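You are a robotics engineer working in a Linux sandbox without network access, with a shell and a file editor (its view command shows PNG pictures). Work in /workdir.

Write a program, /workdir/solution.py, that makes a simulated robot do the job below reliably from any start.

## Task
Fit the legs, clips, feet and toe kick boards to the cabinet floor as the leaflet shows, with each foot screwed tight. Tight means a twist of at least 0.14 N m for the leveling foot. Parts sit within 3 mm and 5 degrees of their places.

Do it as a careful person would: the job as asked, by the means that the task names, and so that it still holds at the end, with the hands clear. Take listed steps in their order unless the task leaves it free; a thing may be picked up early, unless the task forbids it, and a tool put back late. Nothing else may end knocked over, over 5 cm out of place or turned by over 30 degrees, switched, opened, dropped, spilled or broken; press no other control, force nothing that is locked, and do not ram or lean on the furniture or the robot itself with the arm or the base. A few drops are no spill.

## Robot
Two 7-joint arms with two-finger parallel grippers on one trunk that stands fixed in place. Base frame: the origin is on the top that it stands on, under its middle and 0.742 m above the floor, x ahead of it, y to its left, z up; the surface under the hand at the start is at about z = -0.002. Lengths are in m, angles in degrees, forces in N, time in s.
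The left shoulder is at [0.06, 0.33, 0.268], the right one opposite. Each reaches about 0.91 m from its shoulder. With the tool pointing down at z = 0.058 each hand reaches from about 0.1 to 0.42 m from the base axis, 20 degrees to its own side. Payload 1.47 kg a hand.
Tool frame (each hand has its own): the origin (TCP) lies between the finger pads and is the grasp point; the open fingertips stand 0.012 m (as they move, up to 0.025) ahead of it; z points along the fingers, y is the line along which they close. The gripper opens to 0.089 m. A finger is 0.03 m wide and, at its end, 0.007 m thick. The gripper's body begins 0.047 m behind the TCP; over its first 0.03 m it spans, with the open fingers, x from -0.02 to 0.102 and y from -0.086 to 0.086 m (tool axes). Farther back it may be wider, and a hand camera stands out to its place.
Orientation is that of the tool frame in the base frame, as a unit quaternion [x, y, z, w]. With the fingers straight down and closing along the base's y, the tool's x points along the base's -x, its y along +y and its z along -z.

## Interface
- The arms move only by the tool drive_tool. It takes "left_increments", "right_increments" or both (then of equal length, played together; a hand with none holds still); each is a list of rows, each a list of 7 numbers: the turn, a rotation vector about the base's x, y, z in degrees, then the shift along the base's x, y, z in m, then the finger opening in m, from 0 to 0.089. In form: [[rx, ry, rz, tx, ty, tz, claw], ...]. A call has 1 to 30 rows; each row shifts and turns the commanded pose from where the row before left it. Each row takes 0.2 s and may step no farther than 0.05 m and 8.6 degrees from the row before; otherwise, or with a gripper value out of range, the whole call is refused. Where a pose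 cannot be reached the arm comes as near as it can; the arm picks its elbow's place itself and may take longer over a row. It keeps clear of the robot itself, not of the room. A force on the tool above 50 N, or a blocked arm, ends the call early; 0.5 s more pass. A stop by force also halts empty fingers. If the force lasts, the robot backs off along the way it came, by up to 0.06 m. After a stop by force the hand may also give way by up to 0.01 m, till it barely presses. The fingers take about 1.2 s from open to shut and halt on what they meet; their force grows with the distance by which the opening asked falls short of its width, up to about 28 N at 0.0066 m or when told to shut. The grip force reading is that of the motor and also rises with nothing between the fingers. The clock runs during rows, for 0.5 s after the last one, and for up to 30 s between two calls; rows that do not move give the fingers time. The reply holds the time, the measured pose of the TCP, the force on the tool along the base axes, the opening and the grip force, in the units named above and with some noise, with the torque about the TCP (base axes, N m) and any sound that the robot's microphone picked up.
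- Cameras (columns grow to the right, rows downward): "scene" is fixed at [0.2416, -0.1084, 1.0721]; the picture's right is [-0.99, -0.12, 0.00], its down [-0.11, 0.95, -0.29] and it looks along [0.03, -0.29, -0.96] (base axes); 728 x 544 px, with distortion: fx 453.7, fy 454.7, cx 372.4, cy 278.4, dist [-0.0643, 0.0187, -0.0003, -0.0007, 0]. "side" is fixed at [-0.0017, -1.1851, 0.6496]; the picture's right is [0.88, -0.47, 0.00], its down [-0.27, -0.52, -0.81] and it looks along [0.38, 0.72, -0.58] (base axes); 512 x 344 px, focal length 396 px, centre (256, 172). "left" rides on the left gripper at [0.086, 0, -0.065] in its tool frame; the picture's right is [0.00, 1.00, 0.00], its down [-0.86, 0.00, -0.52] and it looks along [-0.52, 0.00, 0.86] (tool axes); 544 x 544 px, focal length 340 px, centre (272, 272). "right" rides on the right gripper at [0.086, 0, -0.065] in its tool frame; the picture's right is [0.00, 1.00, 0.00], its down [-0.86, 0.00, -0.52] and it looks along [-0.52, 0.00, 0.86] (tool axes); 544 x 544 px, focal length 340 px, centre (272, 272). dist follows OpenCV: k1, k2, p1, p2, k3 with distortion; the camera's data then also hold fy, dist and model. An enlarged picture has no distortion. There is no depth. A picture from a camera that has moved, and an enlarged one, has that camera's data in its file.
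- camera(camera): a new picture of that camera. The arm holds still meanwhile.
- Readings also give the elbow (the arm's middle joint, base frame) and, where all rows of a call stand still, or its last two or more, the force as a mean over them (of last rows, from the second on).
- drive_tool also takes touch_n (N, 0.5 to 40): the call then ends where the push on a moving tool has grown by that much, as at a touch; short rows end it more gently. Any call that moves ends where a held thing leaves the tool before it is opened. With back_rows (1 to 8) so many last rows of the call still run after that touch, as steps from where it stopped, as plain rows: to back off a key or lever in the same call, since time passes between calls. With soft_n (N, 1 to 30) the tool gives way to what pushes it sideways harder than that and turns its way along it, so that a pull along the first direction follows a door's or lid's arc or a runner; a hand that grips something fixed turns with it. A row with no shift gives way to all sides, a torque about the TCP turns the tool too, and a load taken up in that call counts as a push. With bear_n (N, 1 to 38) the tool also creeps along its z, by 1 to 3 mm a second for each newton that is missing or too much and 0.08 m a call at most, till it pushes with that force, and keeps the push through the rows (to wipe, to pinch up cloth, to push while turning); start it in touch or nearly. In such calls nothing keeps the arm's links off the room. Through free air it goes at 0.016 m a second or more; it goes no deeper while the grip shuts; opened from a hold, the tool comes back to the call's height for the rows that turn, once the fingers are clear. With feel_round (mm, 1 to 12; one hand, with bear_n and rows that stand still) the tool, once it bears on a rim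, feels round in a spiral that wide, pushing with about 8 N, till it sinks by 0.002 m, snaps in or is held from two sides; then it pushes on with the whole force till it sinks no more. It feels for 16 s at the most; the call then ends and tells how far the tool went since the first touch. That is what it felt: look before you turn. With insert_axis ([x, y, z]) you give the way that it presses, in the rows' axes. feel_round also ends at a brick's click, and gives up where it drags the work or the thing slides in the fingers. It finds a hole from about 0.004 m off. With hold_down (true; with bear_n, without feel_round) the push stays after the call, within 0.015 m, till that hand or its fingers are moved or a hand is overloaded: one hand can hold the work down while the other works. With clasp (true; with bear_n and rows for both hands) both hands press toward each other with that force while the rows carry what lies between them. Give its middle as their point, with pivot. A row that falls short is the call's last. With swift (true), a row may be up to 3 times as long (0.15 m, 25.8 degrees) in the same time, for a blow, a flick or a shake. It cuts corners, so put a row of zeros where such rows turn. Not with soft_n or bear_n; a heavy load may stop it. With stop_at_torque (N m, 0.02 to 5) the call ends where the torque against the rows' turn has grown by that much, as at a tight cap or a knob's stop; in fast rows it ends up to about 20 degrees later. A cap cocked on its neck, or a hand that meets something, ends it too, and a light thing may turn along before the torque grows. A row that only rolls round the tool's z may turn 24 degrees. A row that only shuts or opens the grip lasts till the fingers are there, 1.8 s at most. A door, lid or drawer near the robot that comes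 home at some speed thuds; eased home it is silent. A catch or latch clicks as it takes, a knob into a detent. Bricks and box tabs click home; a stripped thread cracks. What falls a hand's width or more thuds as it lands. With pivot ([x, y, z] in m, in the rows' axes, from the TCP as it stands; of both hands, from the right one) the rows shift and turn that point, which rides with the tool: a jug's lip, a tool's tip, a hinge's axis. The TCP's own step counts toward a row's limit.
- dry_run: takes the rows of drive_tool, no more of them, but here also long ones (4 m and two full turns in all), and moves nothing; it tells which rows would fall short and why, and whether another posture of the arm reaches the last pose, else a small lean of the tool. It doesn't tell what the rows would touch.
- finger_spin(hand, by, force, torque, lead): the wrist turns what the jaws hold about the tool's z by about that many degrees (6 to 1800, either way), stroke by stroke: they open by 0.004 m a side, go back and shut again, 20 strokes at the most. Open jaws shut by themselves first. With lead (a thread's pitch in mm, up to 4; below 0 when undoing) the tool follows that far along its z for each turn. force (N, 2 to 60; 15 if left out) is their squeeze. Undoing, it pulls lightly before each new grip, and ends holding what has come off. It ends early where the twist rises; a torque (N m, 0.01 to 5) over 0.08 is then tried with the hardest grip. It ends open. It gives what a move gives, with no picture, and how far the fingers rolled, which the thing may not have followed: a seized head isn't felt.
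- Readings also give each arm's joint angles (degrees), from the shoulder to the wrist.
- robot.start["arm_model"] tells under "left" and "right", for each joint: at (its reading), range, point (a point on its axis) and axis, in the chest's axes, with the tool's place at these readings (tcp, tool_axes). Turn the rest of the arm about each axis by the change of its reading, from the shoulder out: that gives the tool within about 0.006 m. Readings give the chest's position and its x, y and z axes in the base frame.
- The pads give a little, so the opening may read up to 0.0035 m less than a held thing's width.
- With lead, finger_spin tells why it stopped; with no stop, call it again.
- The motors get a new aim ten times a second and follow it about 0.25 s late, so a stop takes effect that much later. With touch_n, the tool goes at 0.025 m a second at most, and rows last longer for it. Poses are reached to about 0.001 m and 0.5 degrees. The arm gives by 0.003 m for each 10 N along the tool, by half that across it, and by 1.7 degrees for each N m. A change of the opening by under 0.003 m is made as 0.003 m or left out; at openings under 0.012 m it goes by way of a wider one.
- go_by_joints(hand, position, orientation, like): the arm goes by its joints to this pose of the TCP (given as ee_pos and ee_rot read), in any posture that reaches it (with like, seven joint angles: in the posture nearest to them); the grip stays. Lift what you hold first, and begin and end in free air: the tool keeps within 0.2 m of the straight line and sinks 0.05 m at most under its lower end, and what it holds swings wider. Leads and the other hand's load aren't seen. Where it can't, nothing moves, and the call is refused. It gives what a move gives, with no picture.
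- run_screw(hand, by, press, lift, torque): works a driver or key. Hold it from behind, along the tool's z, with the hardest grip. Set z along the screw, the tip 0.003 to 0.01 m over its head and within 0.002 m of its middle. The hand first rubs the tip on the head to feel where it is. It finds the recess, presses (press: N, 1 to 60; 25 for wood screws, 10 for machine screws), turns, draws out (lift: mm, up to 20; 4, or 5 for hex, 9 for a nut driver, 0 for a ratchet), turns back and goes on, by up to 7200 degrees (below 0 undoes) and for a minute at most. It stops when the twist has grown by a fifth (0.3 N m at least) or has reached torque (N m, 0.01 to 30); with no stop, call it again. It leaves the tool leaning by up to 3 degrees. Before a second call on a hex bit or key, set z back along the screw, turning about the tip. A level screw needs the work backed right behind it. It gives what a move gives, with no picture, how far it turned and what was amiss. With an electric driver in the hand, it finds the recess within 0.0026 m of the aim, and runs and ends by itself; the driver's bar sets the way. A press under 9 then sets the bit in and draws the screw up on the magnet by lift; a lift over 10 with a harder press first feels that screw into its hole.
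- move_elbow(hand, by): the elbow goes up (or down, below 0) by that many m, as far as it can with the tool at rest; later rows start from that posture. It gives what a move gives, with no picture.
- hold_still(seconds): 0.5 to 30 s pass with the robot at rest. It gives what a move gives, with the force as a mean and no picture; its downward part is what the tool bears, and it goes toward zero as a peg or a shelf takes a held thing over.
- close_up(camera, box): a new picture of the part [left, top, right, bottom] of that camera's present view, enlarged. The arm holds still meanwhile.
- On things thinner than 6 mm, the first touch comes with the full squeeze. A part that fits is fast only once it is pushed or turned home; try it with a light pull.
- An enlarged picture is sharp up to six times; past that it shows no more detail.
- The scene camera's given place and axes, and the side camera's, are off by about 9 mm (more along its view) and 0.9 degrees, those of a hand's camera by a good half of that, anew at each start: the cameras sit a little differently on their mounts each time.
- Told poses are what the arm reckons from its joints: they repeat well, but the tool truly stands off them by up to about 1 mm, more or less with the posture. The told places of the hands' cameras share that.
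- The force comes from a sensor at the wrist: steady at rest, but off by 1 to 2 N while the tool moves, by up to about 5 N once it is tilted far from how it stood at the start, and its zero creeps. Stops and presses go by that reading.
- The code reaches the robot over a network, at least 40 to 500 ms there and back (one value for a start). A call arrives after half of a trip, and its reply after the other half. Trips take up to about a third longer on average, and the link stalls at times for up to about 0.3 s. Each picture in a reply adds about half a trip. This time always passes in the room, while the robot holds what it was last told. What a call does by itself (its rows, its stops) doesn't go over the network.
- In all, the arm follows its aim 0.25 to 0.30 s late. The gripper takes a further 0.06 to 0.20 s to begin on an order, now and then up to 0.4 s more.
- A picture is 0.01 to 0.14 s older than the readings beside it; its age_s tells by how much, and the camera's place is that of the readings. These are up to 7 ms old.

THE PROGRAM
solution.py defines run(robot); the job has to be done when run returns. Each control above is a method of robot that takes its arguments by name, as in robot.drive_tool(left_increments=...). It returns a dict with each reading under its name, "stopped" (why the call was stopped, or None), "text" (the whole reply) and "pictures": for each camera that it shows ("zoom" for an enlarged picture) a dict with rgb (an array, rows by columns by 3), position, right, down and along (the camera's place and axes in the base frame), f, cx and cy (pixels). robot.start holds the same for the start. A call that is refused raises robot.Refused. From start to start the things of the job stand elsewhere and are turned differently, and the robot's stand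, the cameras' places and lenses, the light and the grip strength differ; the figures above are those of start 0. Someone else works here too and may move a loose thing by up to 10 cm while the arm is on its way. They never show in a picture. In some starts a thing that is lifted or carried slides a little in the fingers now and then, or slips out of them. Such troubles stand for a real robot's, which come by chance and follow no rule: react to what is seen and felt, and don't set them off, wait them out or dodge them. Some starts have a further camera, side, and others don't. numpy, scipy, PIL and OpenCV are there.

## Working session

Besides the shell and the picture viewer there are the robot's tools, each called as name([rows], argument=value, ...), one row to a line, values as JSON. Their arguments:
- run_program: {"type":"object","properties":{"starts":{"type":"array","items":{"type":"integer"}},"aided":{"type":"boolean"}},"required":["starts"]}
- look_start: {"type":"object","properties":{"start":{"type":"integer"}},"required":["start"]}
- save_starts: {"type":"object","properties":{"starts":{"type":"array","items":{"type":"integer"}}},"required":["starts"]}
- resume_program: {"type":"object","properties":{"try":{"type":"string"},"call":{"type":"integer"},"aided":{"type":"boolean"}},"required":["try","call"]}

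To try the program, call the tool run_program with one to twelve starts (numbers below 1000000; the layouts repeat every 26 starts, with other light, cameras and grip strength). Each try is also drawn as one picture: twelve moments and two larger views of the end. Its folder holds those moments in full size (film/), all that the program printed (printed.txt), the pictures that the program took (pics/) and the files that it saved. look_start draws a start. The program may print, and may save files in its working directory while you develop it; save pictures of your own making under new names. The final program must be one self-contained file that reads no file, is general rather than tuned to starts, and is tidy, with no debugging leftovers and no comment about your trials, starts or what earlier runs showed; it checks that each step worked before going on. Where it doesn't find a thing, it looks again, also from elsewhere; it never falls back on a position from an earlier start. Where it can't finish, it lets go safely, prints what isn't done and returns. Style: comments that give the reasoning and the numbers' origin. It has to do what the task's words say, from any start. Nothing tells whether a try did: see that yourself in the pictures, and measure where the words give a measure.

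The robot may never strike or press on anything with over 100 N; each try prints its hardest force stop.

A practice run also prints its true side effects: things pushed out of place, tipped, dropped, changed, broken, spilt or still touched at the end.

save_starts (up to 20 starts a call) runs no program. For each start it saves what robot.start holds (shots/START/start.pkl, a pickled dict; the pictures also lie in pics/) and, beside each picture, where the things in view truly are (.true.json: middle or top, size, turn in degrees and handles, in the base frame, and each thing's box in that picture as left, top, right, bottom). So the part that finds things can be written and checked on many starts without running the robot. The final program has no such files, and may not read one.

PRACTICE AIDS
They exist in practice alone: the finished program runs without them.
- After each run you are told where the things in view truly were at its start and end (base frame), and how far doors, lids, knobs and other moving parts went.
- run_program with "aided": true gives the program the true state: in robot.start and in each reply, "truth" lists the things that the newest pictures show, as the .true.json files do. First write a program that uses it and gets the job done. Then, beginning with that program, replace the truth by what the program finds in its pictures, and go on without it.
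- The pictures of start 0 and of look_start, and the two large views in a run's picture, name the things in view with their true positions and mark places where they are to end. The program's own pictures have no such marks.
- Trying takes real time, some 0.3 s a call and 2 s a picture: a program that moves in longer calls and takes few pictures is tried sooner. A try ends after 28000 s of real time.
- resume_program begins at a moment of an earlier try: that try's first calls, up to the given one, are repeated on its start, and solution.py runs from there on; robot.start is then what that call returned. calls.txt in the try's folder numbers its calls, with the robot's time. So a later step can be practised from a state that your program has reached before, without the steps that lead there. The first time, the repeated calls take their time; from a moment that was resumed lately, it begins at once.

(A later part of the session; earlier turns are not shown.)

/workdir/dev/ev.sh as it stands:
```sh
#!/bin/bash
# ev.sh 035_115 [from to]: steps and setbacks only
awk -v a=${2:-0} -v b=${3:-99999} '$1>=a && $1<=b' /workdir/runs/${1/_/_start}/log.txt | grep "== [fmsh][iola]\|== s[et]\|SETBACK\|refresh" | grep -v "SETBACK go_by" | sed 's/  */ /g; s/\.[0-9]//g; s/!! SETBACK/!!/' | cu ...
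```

View /workdir/runs/060_start385/film.png

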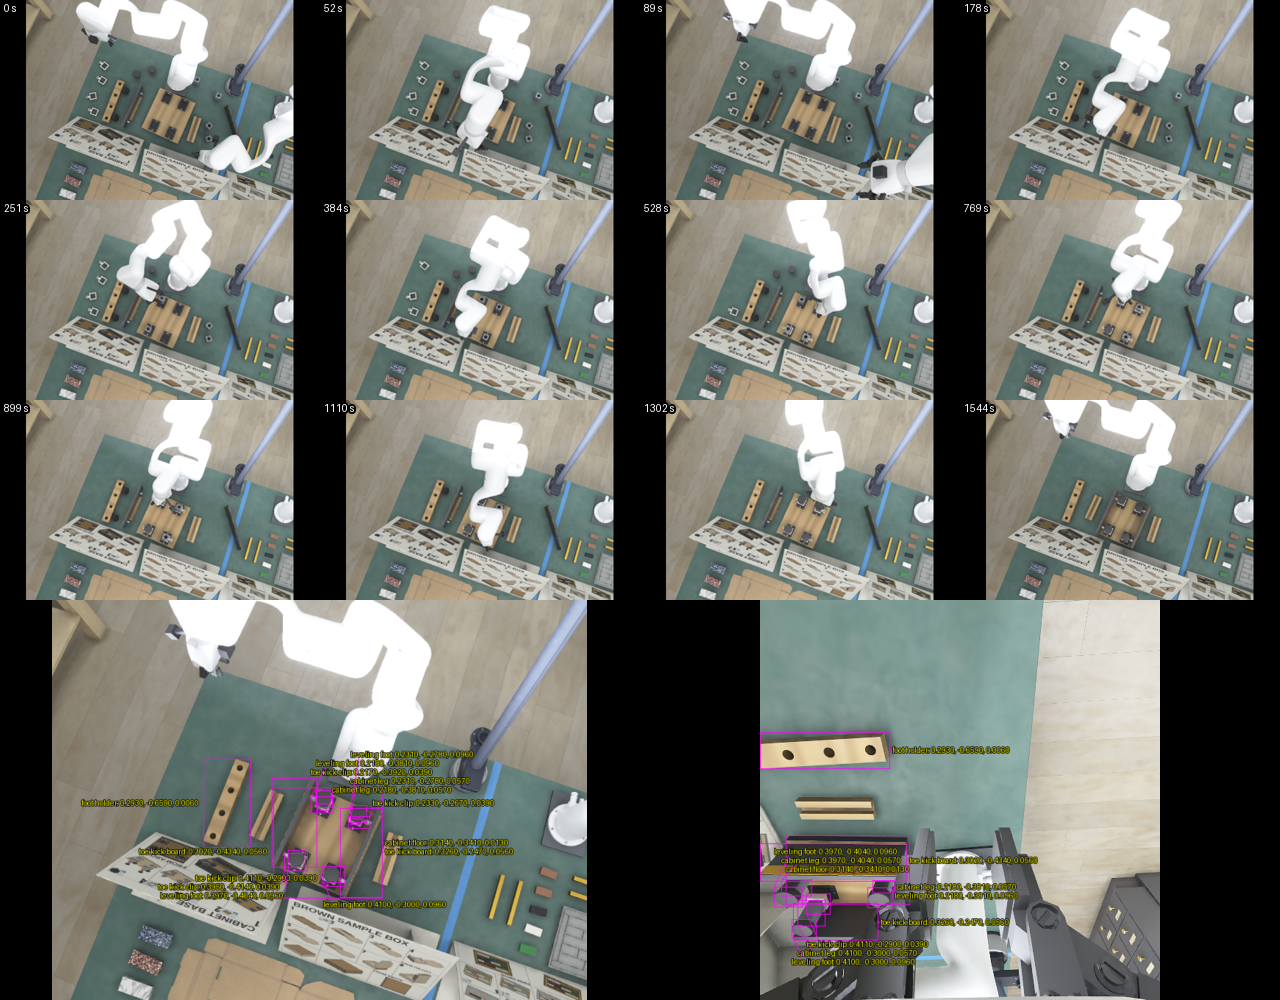

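```bash
cd /workdir; cat src/50_motion.py; bash dev/ev.sh 060_391 120 330; awk '$1>=84 && $1<=190' runs/060_start392/log.txt | cut -c1-150 | head -70
```

```text
# ---------------------------------------------------------------- moving

# The least clearances. The tool reaches a pose to 1 mm and things are located to about 1 mm; the
# elbow gets only to within some degrees of the posture asked; and the robot refuses to bring a
# hand any nearer to its own links.
HAND_ROOM, ARM_ROOM, SELF_ROOM = 2.5, 15.0, 12.0
TRAVEL_ROOM = 22.0  # Extra on long moves, which cut corners.
# The arms' columns as the robot reckons them, sized from where dry_run refuses to go.
COLUMNS = [cylinder(*size, 60, y) for y in (-330, 330)
           for size in ((116, 0, 300), (143, 34, 100), (126, 100, 160))]


def elbow_up(postures):
    """Postures with the elbow low, at the side or behind, are hard to get into and out of."""
    return (np.abs(postures[:, 2]) < 70) & (postures[:, 1] > -80)


class Mover:
    """Moves the arms clear of the things in the scene; the robot itself doesn't."""

    def __init__(self, robot, scene):
        self.robot, self.scene = robot, scene
        self.arms = [Arm('right', -1), Arm('left', 1)]
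        self.busy = self.arms[0]  # The one that moved last.
        self.random = np.random.default_rng(0)
        for arm in self.arms:
            arm.read(robot.start)

    def other(self, arm):
        return self.arms[arm is self.arms[0]]

    def call(self, control, **arguments):
        try:
            reply = getattr(self.robot, control)(**arguments)
        except self.robot.Refused as refusal:
            raise Refusal(f'{control} was refused: {refusal}') from None
        for arm in self.arms if 'left_ee_pos' in reply else ():
            arm.read(reply)
        for arm in self.arms:
            if arm.held and (arm.width < arm.grip.width / 2
                             or 'left the tool' in (reply.get('stopped') or '')):
                lost, arm.held = arm.held, None
                self.scene.things.remove(lost)
                raise Setback(f'a {lost.kind.name} slipped out of the fingers')
            if arm.held:
                arm.held.pose = arm.tool @ inv(arm.grip.tool)
        return reply

    def drive(self, arm, *ends, pace=25.0, swing=8.0, **guards):
        """Straight tool moves through these poses, `pace` mm or `swing` degrees a row at most.
        Returns whether one of the guards (options of drive_tool) ended them."""
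        rows = []
        for start, end in zip((arm.tool, *ends), ends):
            step = step_to(start, end)
            count = int(max(norm(step[:3]) / pace, norm(step[3:]) / swing) - 1e-6) + 1
            rows += [np.r_[step[3:] / count, step[:3] / count / 1000, arm.opening / 1000]] * count
        for i in range(0, len(rows), 30):
            increments = {f'{arm.name}_increments': np.round(rows[i:i + 30], 6).tolist()}
            stopped = self.call('drive_tool', **increments, **guards)['stopped']
            if stopped and not guards:
                raise Setback(stopped)
            if stopped:
                return True
        return False

    def rise(self, arm, height, **options):
        return self.drive(arm, shift(z=height) @ arm.tool, **options)

    def lift_clear(self, arm):
        """Goes straight up till the hand and its load are above all things on the table."""
        height = self.scene.table + 150 - apply(arm.tool, arm.load()[:, :3])[:, 2].min()
        if self.room(arm, arm.joints, arm.load(), self.scene.unseen) < 0:
            height = max(height, 60)
        if height > 0:
            self.rise(arm, height, pace=12)

    def roll(self, arm, angle, **options):
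        """Turns the tool about the upright through it, anticlockwise from above."""
        count = int(np.ceil(abs(angle) / options['swing']))
        return self.drive(arm, *[moved(arm.tool, [0, 0, 0, 0, 0, angle * (i + 1) / count])
                                 for i in range(count)], **options)

    def fingers(self, arm, opening):
        arm.opening = opening
        self.drive(arm, arm.tool)

    def room(self, arm, postures, balls, blocks, now=False):
        """For each posture, the clearance to spare with these balls in the hand. The other arm is
        taken as it stands `now`, or else as parked."""
        frames = arm.frames(postures)
        hand = apply(frames[:, 6], balls[:, :3]), balls[:, 3]
        other = self.other(arm)
        there = other.frames(other.joints if now else other.parked)
        other_balls = hand_balls(WIDEST)[::3]
        other_hand = apply(there[:, 6], other_balls[:, :3]), other_balls[:, 3]
        links = arm.shells(frames, range(1, 6))
        wrist, shoulder = arm.shells(frames, (4, 5)), arm.shells(frames, (0, 1))
        own = np.min([clearance(*hand, COLUMNS),
                      ball_gap(*hand, *arm.shells(frames, range(1, 5))),
                      ball_gap(*wrist, *shoulder) - SELF_ROOM,
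                      ball_gap(*hand, *other.shells(there)) - FAR / 2,
                      ball_gap(*links, *other.shells(there)) - FAR,
                      ball_gap(*links, *other_hand) - FAR], 0)
        return np.min([own - SELF_ROOM, clearance(*links, blocks) - ARM_ROOM,
                       clearance(*hand, blocks) - HAND_ROOM], 0)

    def room_to(self, arm, tool):
        """The clearance to spare at the end of a straight move from where the arm is."""
        path = arm.follow(arm.joints, tool)
        if path is None:
            return -FAR
        return self.room(arm, path[-1], hand_balls(arm.width), self.scene.obstacles(arm.held))[0]

    def gets_through(self, arm, posture, tools, balls, blocks):
        """Through how many of these poses straight moves get the tool, from this posture."""
        postures = [posture]
        for tool in tools:
            path = arm.follow(postures[-1], tool)
            if path is None:
                break
            postures.append(path[-1])
        room = self.room(arm, postures, balls, blocks)
        return int(np.argmin(np.r_[room[1:] >= min(room[0], 0), False]))

    def reach(self, arm, poses, balls, blocks):
        """A joint path for a straight move from the first pose to the last, and the clearance that
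        it has to spare; or None. It is worked out backward, since the end is the tight part."""
        postures = arm.postures(poses[-1])
        postures = postures[elbow_up(postures)]
        # With joints 3 and 5 near zero the elbow is highest and the wrist far from its stops.
        strain = (np.abs(postures) @ [0.05, 0, 0.3, 0, 0.1, 0, 0]
                  + np.maximum(np.abs(postures[:, [3, 6]]) - [172, 150], 0) @ [3, 1])
        for batch in np.array_split(np.argsort(strain), len(strain) // 50 + 1):
            room = self.room(arm, postures[batch], balls, blocks) if len(batch) else batch
            order = np.argsort(strain[batch] - 2 * np.minimum(room, TRAVEL_ROOM))
            for posture in postures[batch[order[room[order] >= 0]]][:20:4]:
                path = arm.follow(posture, poses[0])
                spare = -1 if path is None else self.room(arm, path, balls, blocks).min()
                if (spare >= 0 and elbow_up(path).all()
                        and all(np.abs(path[-1] - each).max() > 15 for each in arm.refused)):
                    return path[::-1], spare
        return None

    def waypoints(self, arm, goal):
        """Random postures through which the way to `goal` may lead, all with the tool downward:
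        some with the hand just above the straight line, and many with it higher up."""
        nodes = arm.joints + self.random.choice([0, 0.5, 1], (240, 1)) * (goal - arm.joints)
        nodes += (self.random.normal([0, -15, 0, -25, 0, 35, 0], [20, 20, 10, 25, 20, 25, 40],
                                     nodes.shape) * self.random.uniform(0.2, 1.2, (240, 1)))
        nodes = list(np.clip(nodes, LOWEST + 10, HIGHEST - 10))
        between = np.linspace(arm.joints, goal, 120)
        tools = arm.frames(between)[:, 6]
        tools[:, :3, 3] = self.random.normal(np.linspace(*tools[[0, -1], :3, 3], 120) + [0, 0, 40],
                                             [70, 70, 25])
        for near, tool in zip(between, tools) if arm.held else ():
            postures = arm.postures(tool)
            nodes += list(postures[np.argsort(norm(postures - near, axis=1))[:1]])
        return np.array(nodes)[arm.frames(nodes)[:, 6, 2, 2] < -0.5]

    def route(self, arm, goal, straight):
        """The postures to pass on the way to `goal`: none if it may go `straight` and can, else the
        shortest clear chain of waypoints."""
        start, balls = arm.joints, arm.load()
        tools = arm.frames([start, goal])[:, 6]
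        lowest = apply(tools, balls[:, :3])[..., 2].min()
        blocks = self.scene.skyline(arm.held, top=lowest - TRAVEL_ROOM)
        room = functools.partial(self.room, arm, balls=balls, blocks=blocks, now=True)
        ends = room([start, goal])

        def clear(a, b):
            way = np.linspace(a, b, int(np.abs(b - a).max() / 3) + 2)
            # A tight end is left gradually: a quarter mm more for each degree away from it.
            needed = [spare - 3 + np.abs(way - end).max(1) / 4
                      for end, spare in zip((start, goal), ends)]
            return (room(way) >= np.minimum(np.min(needed, 0), TRAVEL_ROOM)).all()

        if straight and clear(start, goal):
            return [goal]
        nodes = self.waypoints(arm, goal)
        nodes = np.vstack([start, goal, nodes[room(nodes) > min(TRAVEL_ROOM, ends.min() + 10)]])
        # A stop on the way takes as long as 40 degrees of travel. A part is carried low, so that
        # it doesn't bounce far if it slips: each mm of extra height counts as a degree.
        costs = np.abs(nodes[:, None] - nodes).max(2) + 40
        if arm.held:
            costs += np.maximum(arm.frames(nodes)[:, 6, 2, 3] - tools[:, 2, 3].max(), 0)
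        costs[0, 1] = costs[1, 0] = np.inf
        checked = set()
        while len(checked) < 400:
            before = dijkstra(costs, indices=1, return_predecessors=True)[1]
            chain = [0]
            while chain[-1] > 1 or len(chain) == 1:
                chain.append(before[chain[-1]])
            if chain[-1] < 0:
                break
            for a, b in zip(chain, chain[1:]):
                if (a, b) not in checked:
                    checked.add((a, b))
                    if not clear(nodes[a], nodes[b]):
                        costs[a, b] = costs[b, a] = np.inf
                        break
            else:
                return list(nodes[chain[1:]])
        return None

    def swing_through(self, arm, stops):
        """Goes by the joints through these postures; False if the robot refuses one."""
        while stops:
            tools = arm.frames(np.linspace(arm.joints, stops[0], 9))[:, 6]
            way = tools[:, :3, 3]
            # go_by_joints takes another way if the tool strays 200 mm or sags 50 mm on this one,
            # and it carries nothing while a joint turns by much more than half a turn.
            strays = norm(np.cross(way - way[0], unit(way[-1] - way[0])), axis=1).max()
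            if (strays > 150 or way[:, 2].min() < way[[0, -1], 2].min() - 35
                    or np.abs(stops[0] - arm.joints).max() > 180):
                stops.insert(0, (arm.joints + stops[0]) / 2)
                continue
            try:
                reply = self.call(
                    'go_by_joints', hand=arm.name, position=(way[-1] / 1000).tolist(),
                    orientation=Rotation.from_matrix(tools[-1, :3, :3]).as_quat().tolist(),
                    like=(stops.pop(0) * arm.signs).tolist())
            except Refusal:
                return False
            if reply['stopped']:
                raise Setback(reply['stopped'])
        return True

    def travel(self, arm, goal):
        """Brings an arm to a posture, with whatever its hand holds. An idle arm makes way."""
        if goal is not arm.parked and not self.other(arm).held:
            self.park(self.other(arm))
        self.busy = arm
        for attempt in range(6):
            stops = self.route(arm, goal, straight=not attempt)
            if stops and self.swing_through(arm, stops):
                self.call('hold_still', seconds=0.5)  # The arm is not quite at rest yet.
                return
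        arm.refused.append(goal)
        raise Refusal(f'the {arm.name} arm has no clear way')

    def park(self, arm):
        if apart(arm.tool, arm.frames(arm.parked)[0, 6]) > 20:
            self.travel(arm, arm.parked)
125 == fit_part right leg[465 -252 -0|15 t0] g0 [-90 -52 21|0 t0]
134 !! a leg slipped out of the fingers
148 refresh 4 views; gone new leg[461 -253 -0|13 t0]
148 == fit_part right leg[302 4 -0|5 t0] g0 [-90 -52 21|0 t0]
163 == set_in right [399 -270 20|175 t0]
169 == fit_part right leg[102 11 -0|30 t0] g0 [90 -52 21|0 t0]
183 == set_in right [219 -257 20|-94 t0]
189 == fit_part right leg[461 -253 -0|13 t0] g7 [90 52 21|0 t0]
203 == set_in right [213 -362 20|86 t0]
212 == fit_part right clip[197 -759 -0|-140 t0] g0 [-90 52 39|90 t0]
227 == set_in right [391 -374 38|-94 t0]
235 == fit_part right clip[262 -673 -0|-85 t0] g0 [-90 -52 39|-90 t0]
248 == set_in right [399 -270 38|85 t0]
256 == fit_part right clip[196 -640 -0|-78 t0] g4 [90 -52 39|-90 t0]
269 == set_in right [220 -257 38|85 t0]
277 == move_aside right clip[503 -666 -0|-165 t0] g11 [159 -619 -0|0 t0]
282 !! the arm fell short of its aim
295 refresh 4 views; gone new
295 == move_aside right clip[504 -666 -0|-165 t0] g11 [159 -619 -0|0 t0]
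309 == set_down right [159 -619 -0|0 t0]
315 == fit_part right clip[159 -619 -0|0 t0] g25 [90 52 39|90 t0]
329 == set_in right [212 -361 38|-94 t0]
  84  130.4    r go  [330.7 -79.5 227.3|120.0 t20.0] F 0.2 -0.3 0.0 T0.00 w88.7 
  87  134.6    r go  [368.8 -145.5 241.0|179.8 t0.2] F 0.0 -0.3 0.0 T0.00 w88.7 
  90  138.1    r go  [369.7 -145.3 181.8|121.8 t0.1] F 0.6 -0.8 0.2 T-0.01 w88.7 
  92  141.9    r d9(-0.1 -0.3 0.6 -121.9)  [369.7 -143.8 60.4|121.8 t0.2] F 0.0 -0.3 0.2 T0.01 w0.0 
  93  145.4    r d18(0.0 0.0 0.0 -36.0) to3 [370.2 -144.1 37.5|121.8 t0.2] F -0.3 -0.4 1.0 T0.00 w0.0 STOP stopped in row 14 (right hand): the force o
  94  147.5    r d6(0.0 0.0 0.0 140.0)  [369.0 -144.3 177.0|121.8 t0.4] F 0.0 -0.3 0.0 T0.01 w0.0 
  95  149.6    r d1(0.0 0.0 0.0 0.0)  [369.1 -144.3 176.7|121.8 t0.2] F 0.1 -0.2 0.0 T0.01 w88.7 
  95  149.6 table -4.37 -5.77 -2.50 -0.42 0.00 0.27 -0.25; 1.45 6.51 -9.85 -0.15 -0.22 0.26;
  95  149.6    cabinet floor [369.2 -144.5 -4.4|91.9 t0.0]
  95  149.6    leaflet [584.6 102.4 -4.4|95.4 t0.0]
  95  149.6    leaflet [543.9 561.4 -4.4|-84.9 t0.0]
  95  149.6    leaflet [625.4 -356.3 -4.4|-84.7 t0.0]
  95  149.6    board [371.4 -320.0 0.6|5.3 t0.0]
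  95  149.6    board [334.2 97.9 0.6|170.2 t0.0]
  95  149.6    board stand [334.1 97.8 -4.4|170.3 t0.0]
  95  149.6    board stand [371.3 -319.9 -4.4|5.3 t0.0]
  95  149.6    foot holder [385.9 -421.8 -4.4|95.9 t0.0]
  95  149.6    leg [154.3 224.3 -4.4|40.6 t0.0]
  95  149.6    leg [351.2 222.4 -4.4|16.5 t0.0]
  95  149.6    leg [437.6 212.9 -4.4|22.8 t0.0]
  95  149.6    leg [86.9 57.8 -4.4|39.9 t0.0]
  95  149.6    clip [498.0 -484.1 -4.4|-79.5 t0.0]
  95  149.6    clip [359.4 -534.0 -4.4|-105.2 t0.0]
  95  149.6    clip [193.8 -331.6 -4.4|-85.4 t0.0]
  95  149.6    clip [439.3 -589.2 -4.4|21.2 t0.0]
  95  149.6    foot [186.4 -108.9 -4.4|11.8 t0.0]
  95  149.6    foot [213.6 -550.6 -4.4|11.8 t0.0]
  95  149.6    foot [493.4 -410.6 0.6|11.8 t0.0]
  95  149.6    foot [413.0 -385.6 17.5|88.1 t90.0]
  95  149.6 == fit_part right leg[154.3 224.3 -4.4|40.6 t0.0] g2 [-90.0 -52.3 21.0|0.0 t0.0]
  96  181.3    r d1(0.0 0.0 0.0 0.0)  [369.1 -144.3 176.7|121.8 t0.2] F 0.1 -0.3 0.1 T0.01 w46.1 
  97  184.3    r go  [311.1 59.1 204.4|36.5 t12.6] F 0.4 -0.5 0.2 T0.00 w46.1 
  98  184.3 REFUSED go_by_joints it found no way there; nothing moved from 41.5 -3.8 11.0 127.1 15.3 51.8 6.8 to 77.8 10.8 -2.8 110.7 22.6 49.1 110.9 
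  98  184.3 !! SETBACK go_by_joints was refused: it found no way there; nothing moved
  99  187.5    r go  [483.7 80.3 499.5|-28.1 t39.9] F -0.1 -0.2 0.3 T0.00 w46.1 
 100  187.5 REFUSED go_by_joints it found no way there; nothing moved from 31.8 -0.3 5.0 88.1 25.1 60.1 61.5 to 77.8 10.8 -2.8 110.7 22.6 49.1 110.9 w
 100  187.5 !! SETBACK go_by_joints was refused: it found no way there; nothing moved
 101  190.1    r go  [356.1 146.9 427.8|-35.2 t29.3] F 0.0 -0.4 0.2 T0.01 w46.1 
 102  190.1 REFUSED go_by_joints it found no way there; nothing moved from 53.3 -3.8 1.0 99.0 13.1 58.2 88.0 to 77.8 10.8 -2.8 110.7 22.6 49.1 110.9 w
 102  190.1 !! SETBACK go_by_joints was refused: it found no way there; nothing moved
 103  191.6    r go  [257.5 194.8 371.0|-37.0 t24.2] F -0.3 -0.6 -0.3 T-0.01 w46.1 
 104  191.6 REFUSED go_by_joints it found no way there; nothing moved from 57.2 0.8 6.7 99.7 17.1 61.3 97.7 to 77.8 10.8 -2.8 110.7 22.6 49.1 110.9 w 
 104  191.6 !! SETBACK go_by_joints was refused: it found no way there; nothing moved
 105  193.1    r go  [241.9 200.3 364.8|-36.4 t29.4] F 0.0 -0.4 0.4 T0.01 w46.1 
 106  193.1 REFUSED go_by_joints it found no way there; nothing moved from 58.3 -3.9 8.1 108.9 18.6 49.9 98.1 to 77.8 10.8 -2.8 110.7 22.6 49.1 110.9 
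 106  193.1 !! SETBACK go_by_joints was refused: it found no way there; nothing moved
 107  194.6    r go  [216.5 195.5 304.0|-51.7 t20.6] F 0.1 -0.4 0.3 T0.00 w46.1 
 108  194.6 REFUSED go_by_joints it found no way there; nothing moved from 58.6 2.0 9.9 107.3 16.7 56.9 113.5 to 77.8 10.8 -2.8 110.7 22.6 49.1 110.9 
 108  194.6 !! SETBACK go_by_joints was refused: it found no way there; nothing moved
 108  194.6 !! SETBACK the right arm has no clear way
 109  197.3    r go  [217.0 51.3 294.1|-89.7 t20.0] F 0.0 -0.2 0.1 T0.01 w46.1 
 112  200.7    r go  [289.4 71.4 293.2|-60.0 t20.0] F -0.5 -0.4 0.2 T-0.02 w46.1 
 115  204.7    r go  [361.5 196.2 293.3|-0.1 t20.2] F 0.3 -0.4 0.2 T-0.02 w46.1 
 118  210.2    r go  [243.9 -137.5 258.8|147.2 t8.5] F 0.0 -0.2 0.3 T0.01 w46.1 
 119  213.2    r go  [145.3 69.3 293.7|-120.2 t20.1] F 0.1 -0.4 0.3 T0.02 w46.1 
 121  214.4   confirm cabinet floor True m0.70 step 0.9 -1.3 0.0 -0.0 -0.0 -0.0 
 121  214.4   confirm board True m0.65 step 0.8 -0.8 -0.0 -0.0 -0.0 -0.0 
 121  214.4   confirm leg True m0.69 step 0.9 -0.3 -0.0 0.0 0.0 0.2 
 121  214.4   confirm leg True m0.61 step 1.4 -0.2 0.0 -0.0 -0.0 -0.6 
 121  214.4   confirm leg True m0.66 step 1.8 -0.2 0.0 -0.0 -0.0 0.7 
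 121  214.4   confirm leg True m0.58 step 0.4 -0.5 -0.0 -0.0 -0.0 -0.2 
 121  214.4   refresh 4 views; gone new
 121  214.4 == fit_part right leg[155.2 224.0 -4.4|40.8 t0.0] g2 [-90.0 -52.3 21.0|0.0 t0.0]
 122  219.7    r go  [181.6 104.8 215.9|92.0 t11.0] F 0.1 -0.2 0.1 T0.01 w46.1 
 123  223.1    r go  [229.0 148.1 150.6|-63.4 t33.9] F 0.0 -0.2 0.4 T0.00 w46.1 
 124  223.1 REFUSED go_by_joints it found no way there; nothing moved from 40.9 13.6 18.3 118.6 37.5 54.3 93.6 to 51.2 11.8 25.4 111.1 15.3 47.6 115.5
 124  223.1 !! SETBACK go_by_joints was refused: it found no way there; nothing moved
 125  224.6    r go  [148.7 172.8 244.5|-48.3 t21.9] F 0.2 0.1 0.2 T0.02 w46.1 
 126  224.6 REFUSED go_by_joints it found no way there; nothing moved from 49.2 2.6 23.2 114.9 23.6 58.3 107.8 to 51.2 11.8 25.4 111.1 15.3 47.6 115.5
 126  224.6 !! SETBACK go_by_joints was refused: it found no way there; nothing moved
```

```bash
cd /workdir; bash dev/ev.sh 060_392 0 260; grep REFUSED runs/060_start392/log.txt | sed 's/.* to //' | sort | uniq -c; cat src/20_arm.py | sed -n 1,158p; grep -c REFUSED runs/05[3-9]*/log.txt runs/060*/log.txt | grep -v ':0'
```

```text
95 == fit_part right leg[154 224 -4|40 t0] g2 [-90 -52 21|0 t0]
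108 !! the right arm has no clear way
121 refresh 4 views; gone new
121 == fit_part right leg[155 224 -4|40 t0] g2 [-90 -52 21|0 t0]
134 !! the right arm has no clear way
147 refresh 4 views; gone new
147 == fit_part left leg[155 223 -4|40 t0] g2 [90 -52 21|0 t0]
165 == set_in left [417 -52 16|-178 t0]
171 == fit_part left leg[352 222 -4|15 t0] g0 [-90 -52 21|0 t0]
186 == set_in left [424 -232 16|91 t0]
193 == fit_part left leg[439 212 -4|23 t0] g2 [90 52 21|0 t0]
209 == set_in left [314 -56 16|91 t0]
215 == fit_part right leg[87 57 -4|40 t0] g0 [-90 52 21|0 t0]
233 == set_in right [320 -236 16|92 t0]
239 == fit_part right clip[498 -484 -4|-79 t0] g0 [-90 -52 39|-90 t0]
253 == set_in right [424 -233 34|1 t0]
      1 103.6 -19.9 -24.6 133.4 -24.1 96.5 132.0 w 43.2
      6 51.2 11.8 25.4 111.1 15.3 47.6 115.5 w 46.1
      6 77.8 10.8 -2.8 110.7 22.6 49.1 110.9 w 46.1
      1 92.7 -12.2 -36.0 118.6 -15.5 84.3 149.5 w 43.2
# ---------------------------------------------------------------- the robot's build

# From each joint to the next, the last to the TCP; the joints turn about z and y by turns.
# These and the ranges (less a few degrees) are those of robot.start["arm_model"]. Joint 6 stays
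# above zero, though: at -12 the wrist is singular, and the robot carries nothing through there.
LINKS = np.array([[0, 0, 0], [0, 0, 0], [0, 0, 293], [52.5, 0, 0], [-77.5, 0, 342.5],
                  [0, 0, 0], [-76, 0, 247]])
LOWEST = np.array([-172, -112, -172, 0, -172, 2, -172])
HIGHEST = np.array([172, 114, 172, 181, 172, 174, 172])
WIDEST = 89.0


def rod(start, end, radius):
    """Balls (x, y, z, radius) that fill a rod with round ends."""
    count = int(norm(np.subtract(end, start)) / radius + 1.99)
    return np.c_[np.linspace(start, end, count), np.full(count, radius)]


# The shell round each joint's frame, sized from pictures of the arms.
SHELLS = [np.vstack(rods) for rods in (
    [rod((0, 0, -230), (0, 0, 0), 51)],
    [rod((0, 35, 0), (0, 70, 0), 48), rod((0, 70, 37), (0, 70, 110), 48),
     rod((0, 35, 140), (0, 0, 160), 48)],
    [rod((0, 0, -95), (0, 0, -55), 46), rod((26, 0, -27), (52, 0, 0), 46)],
    [rod((0, -70, 0), (-77, -68, 60), 45), rod((-77, -33, 75), (-77, 0, 90), 44),
     rod((-77, 0, 125), (-77, 0, 190), 44)],
    [rod((0, -35, -140), (0, -70, -110), 32), rod((0, -72, -85), (0, -75, -30), 32),
     rod((0, -60, 0), (0, 20, 0), 43)],
    [rod((-38, 0, 0), (-76, 0, -10), 41), rod((-76, 0, 20), (-76, 0, 110), 41)])]


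def fingertip(opening):
    """How far the fingertips stand ahead of the TCP: they swing on 54.7 mm links."""
    return np.sqrt(54.7 ** 2 - (opening / 2 - 9.5) ** 2) - 30


def hand_balls(opening):
    """The gripper as balls in the tool frame, sized from the task's text and from pictures."""
    half, tip = opening / 2, fingertip(opening)
    swing = np.arcsin((half - 9.5) / 54.7) + np.radians(22)
    knuckle = np.array([0, np.sin(swing), np.cos(swing)])
    finger = [rod((-11.5, half + 3.5, tip - 3.5), (11.5, half + 3.5, tip - 3.5), 4)]
    finger += [rod((-9, half + 6.5, tip - back), (9, half + 6.5, tip - back), 7)
               for back in (14, 24, 34)]
    finger += [rod((-6, half + 11, tip - 48), (6, half + 11, tip - 48), 9),
               rod((0, half + 21, tip - 58), (0, 35, -94) + 50 * knuckle, 10),
               rod((0, 35, -94) + 38 * knuckle, (0, 35, -94) + 26 * knuckle, 10)]
    body = [rod((x, -38, -62), (x, 38, -62), 16) for x in (-9, 9)]
    body += [rod((0, -24, -85), (0, 24, -85), 30), rod((0, -20, -120), (0, 20, -120), 32),
             rod((-36, 0, -92), (-36, 0, -106), 22), rod((0, -44, -162), (0, 44, -162), 14),
             rod((39, 0, -121), (78, 0, -93), 9), rod((26, 0, -66), (62, 0, -74), 19),
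             [[95, 0, -81, 24]]]
    return np.vstack([np.vstack(finger), np.vstack(finger) * [1, -1, 1, 1], *body])


def ball_gap(a, a_radii, b, b_radii):
    """The least gap between two sets of balls, for each of several postures."""
    squares = ((a ** 2).sum(2)[:, :, None] + (b ** 2).sum(2)[:, None]
               - 2 * a @ b.transpose(0, 2, 1))
    return (np.sqrt(np.abs(squares)) - a_radii[:, None] - b_radii).min((1, 2))


class Arm:
    """One arm: its kinematics, and what it was last told."""

    def __init__(self, name, side):
        self.name, self.side = name, side
        self.shoulder = np.array([60, 330 * side, 268.0])
        # Both arms are built alike, but the left one reads its roll joints the other way round.
        self.signs = np.array([-side, 1, -side, 1, -side, 1, -side])
        self.parked = np.array([95.0 * side, -20, 0, 115, 0, 85, 0])  # High up, out to its side.
        self.opening = WIDEST
        self.held = self.grip = None  # What it holds, and how.
        self.refused = []  # Postures to which the robot found no way.

    def read(self, reply):
        def reading(key):
            return np.array(reply[f'{self.name}_{key}'], float)
        self.tool = shift(*1000 * reading('ee_pos'))
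        self.tool[:3, :3] = Rotation.from_quat(reading('ee_rot')).as_matrix()
        self.joints = reading('joint angles') * self.signs
        self.force, self.torque = reading('force'), reading('torque')
        self.width = 1000 * float(reading('gripper_width'))

    def frames(self, postures):
        """Postures x 7 poses, one for each joint; the last is the tool's."""
        postures = np.atleast_2d(postures) + [0, 0, 0, 0, 0, 0, 180]
        chain = [shift(*self.shoulder)]
        for j, link in enumerate(LINKS):
            chain.append(chain[-1] @ shift(*link) @ turn('zy'[j % 2], postures[:, j]))
        return np.stack(chain[1:], 1)

    def shells(self, frames, joints=range(6)):
        """Centres and radii of the balls round these joints."""
        centres = [apply(frames[:, j], SHELLS[j][:, :3]) for j in joints]
        return np.concatenate(centres, 1), np.concatenate([SHELLS[j][:, 3] for j in joints])

    def load(self):
        """The hand and what it holds, as balls in the tool frame."""
        balls = hand_balls(self.width)
        if self.held:
            return np.vstack([balls, self.held.kind.balls(inv(self.grip.tool))])
        return balls

    def balls(self):
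        """The whole arm where it stands, as balls."""
        centres, radii = self.shells(self.frames(self.joints))
        hand = hand_balls(self.width)
        return np.vstack([np.c_[centres[0], radii],
                          np.c_[apply(self.tool, hand[:, :3]), hand[:, 3]]])

    def postures(self, tool):
        """All postures that reach a pose. With the last joint set, the rest is closed form."""
        q7 = np.arange(-168, 169, 4.0)
        wrist = tool @ turn('z', -q7 - 180) @ shift(*-LINKS[6])
        reach = wrist[:, :3, 3] - self.shoulder
        upper, lower = LINKS[2] + LINKS[3], LINKS[4]
        with np.errstate(invalid='ignore'):
            bend = np.arccos(((reach ** 2).sum(1) - upper @ upper - lower @ lower)
                             / (2 * norm(upper) * norm(lower)))
            q4 = np.degrees(bend + np.arccos(unit(upper) @ unit(lower)))
            # The line from shoulder to wrist is known in the forearm's frame and in the wrist's;
            # joints 5 and 6 have to turn the one into the other.
            a = turn('y', -q4)[:, :3, :3] @ upper + lower
            b = np.einsum('nji,nj->ni', wrist[:, :3, :3], reach)
            spread = np.arccos(a[:, 2] / np.hypot(b[:, 0], b[:, 2]))
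        found = []
        for flip, over in itertools.product((1, -1), repeat=2):
            q6 = np.degrees(flip * spread - np.arctan2(b[:, 0], b[:, 2]))
            c = np.einsum('nij,nj->ni', turn('y', q6)[:, :3, :3], b)
            q5 = np.degrees(np.arctan2(a[:, 1], a[:, 0]) - np.arctan2(c[:, 1], c[:, 0]))
            rest = wrist @ turn('y', -q6) @ turn('z', -q5) @ turn('y', -q4)
            three = np.degrees([np.arctan2(over * rest[:, 1, 2], over * rest[:, 0, 2]),
                                over * np.arccos(np.clip(rest[:, 2, 2], -1, 1)),
                                np.arctan2(over * rest[:, 2, 1], -over * rest[:, 2, 0])])
            found.append(np.stack([*three, q4, q5, q6, q7], 1))
        found = (np.vstack(found) + 180) % 360 - 180
        return found[((found > LOWEST + 1) & (found < HIGHEST - 1)).all(1)]

    def follow(self, posture, end):
        """The postures on a straight tool move, which drive_tool makes with the least joint
        motion; None where the arm would lose its way (stretched out, or a joint at its stop)."""
        frames = self.frames(posture)[0]
        start = frames[6]
        step = step_to(start, end)
        count = int(max(norm(step[:3]) / 15, norm(step[3:]) / 10)) + 1
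        path = [posture]
        for share in [*np.arange(1, count + 1) / count, 1]:
            axes = np.array([frames[j, :3, 2 - j % 2] for j in range(7)])
            levers = (frames[6, :3, 3] - frames[:, :3, 3]) / 1000
            jacobian = np.c_[np.cross(axes, levers), axes].T
            miss = step_to(frames[6], moved(start, share * step))
            change = np.linalg.pinv(jacobian) @ np.r_[np.degrees(miss[:3] / 1000), miss[3:]]
            path.append(path[-1] + change)
            if np.abs(change).max() > 20 or (np.clip(path[-1], LOWEST, HIGHEST) != path[-1]).any():
                return None
            frames = self.frames(path[-1])[0]
runs/053_start328/log.txt:7
runs/053_start331/log.txt:6
runs/056_start354/log.txt:9
runs/056_start355/log.txt:2
runs/056_start357/log.txt:11
runs/056_start360/log.txt:1
runs/056_start361/log.txt:6
runs/058_start363/log.txt:1
runs/058_start366/log.txt:1
runs/058_start372/log.txt:1
runs/058_start373/log.txt:2
runs/059_start377/log.txt:1
runs/059_start379/log.txt:1
runs/059_start383/log.txt:16
runs/060_start386/log.txt:1
runs/060_start392/log.txt:14
```

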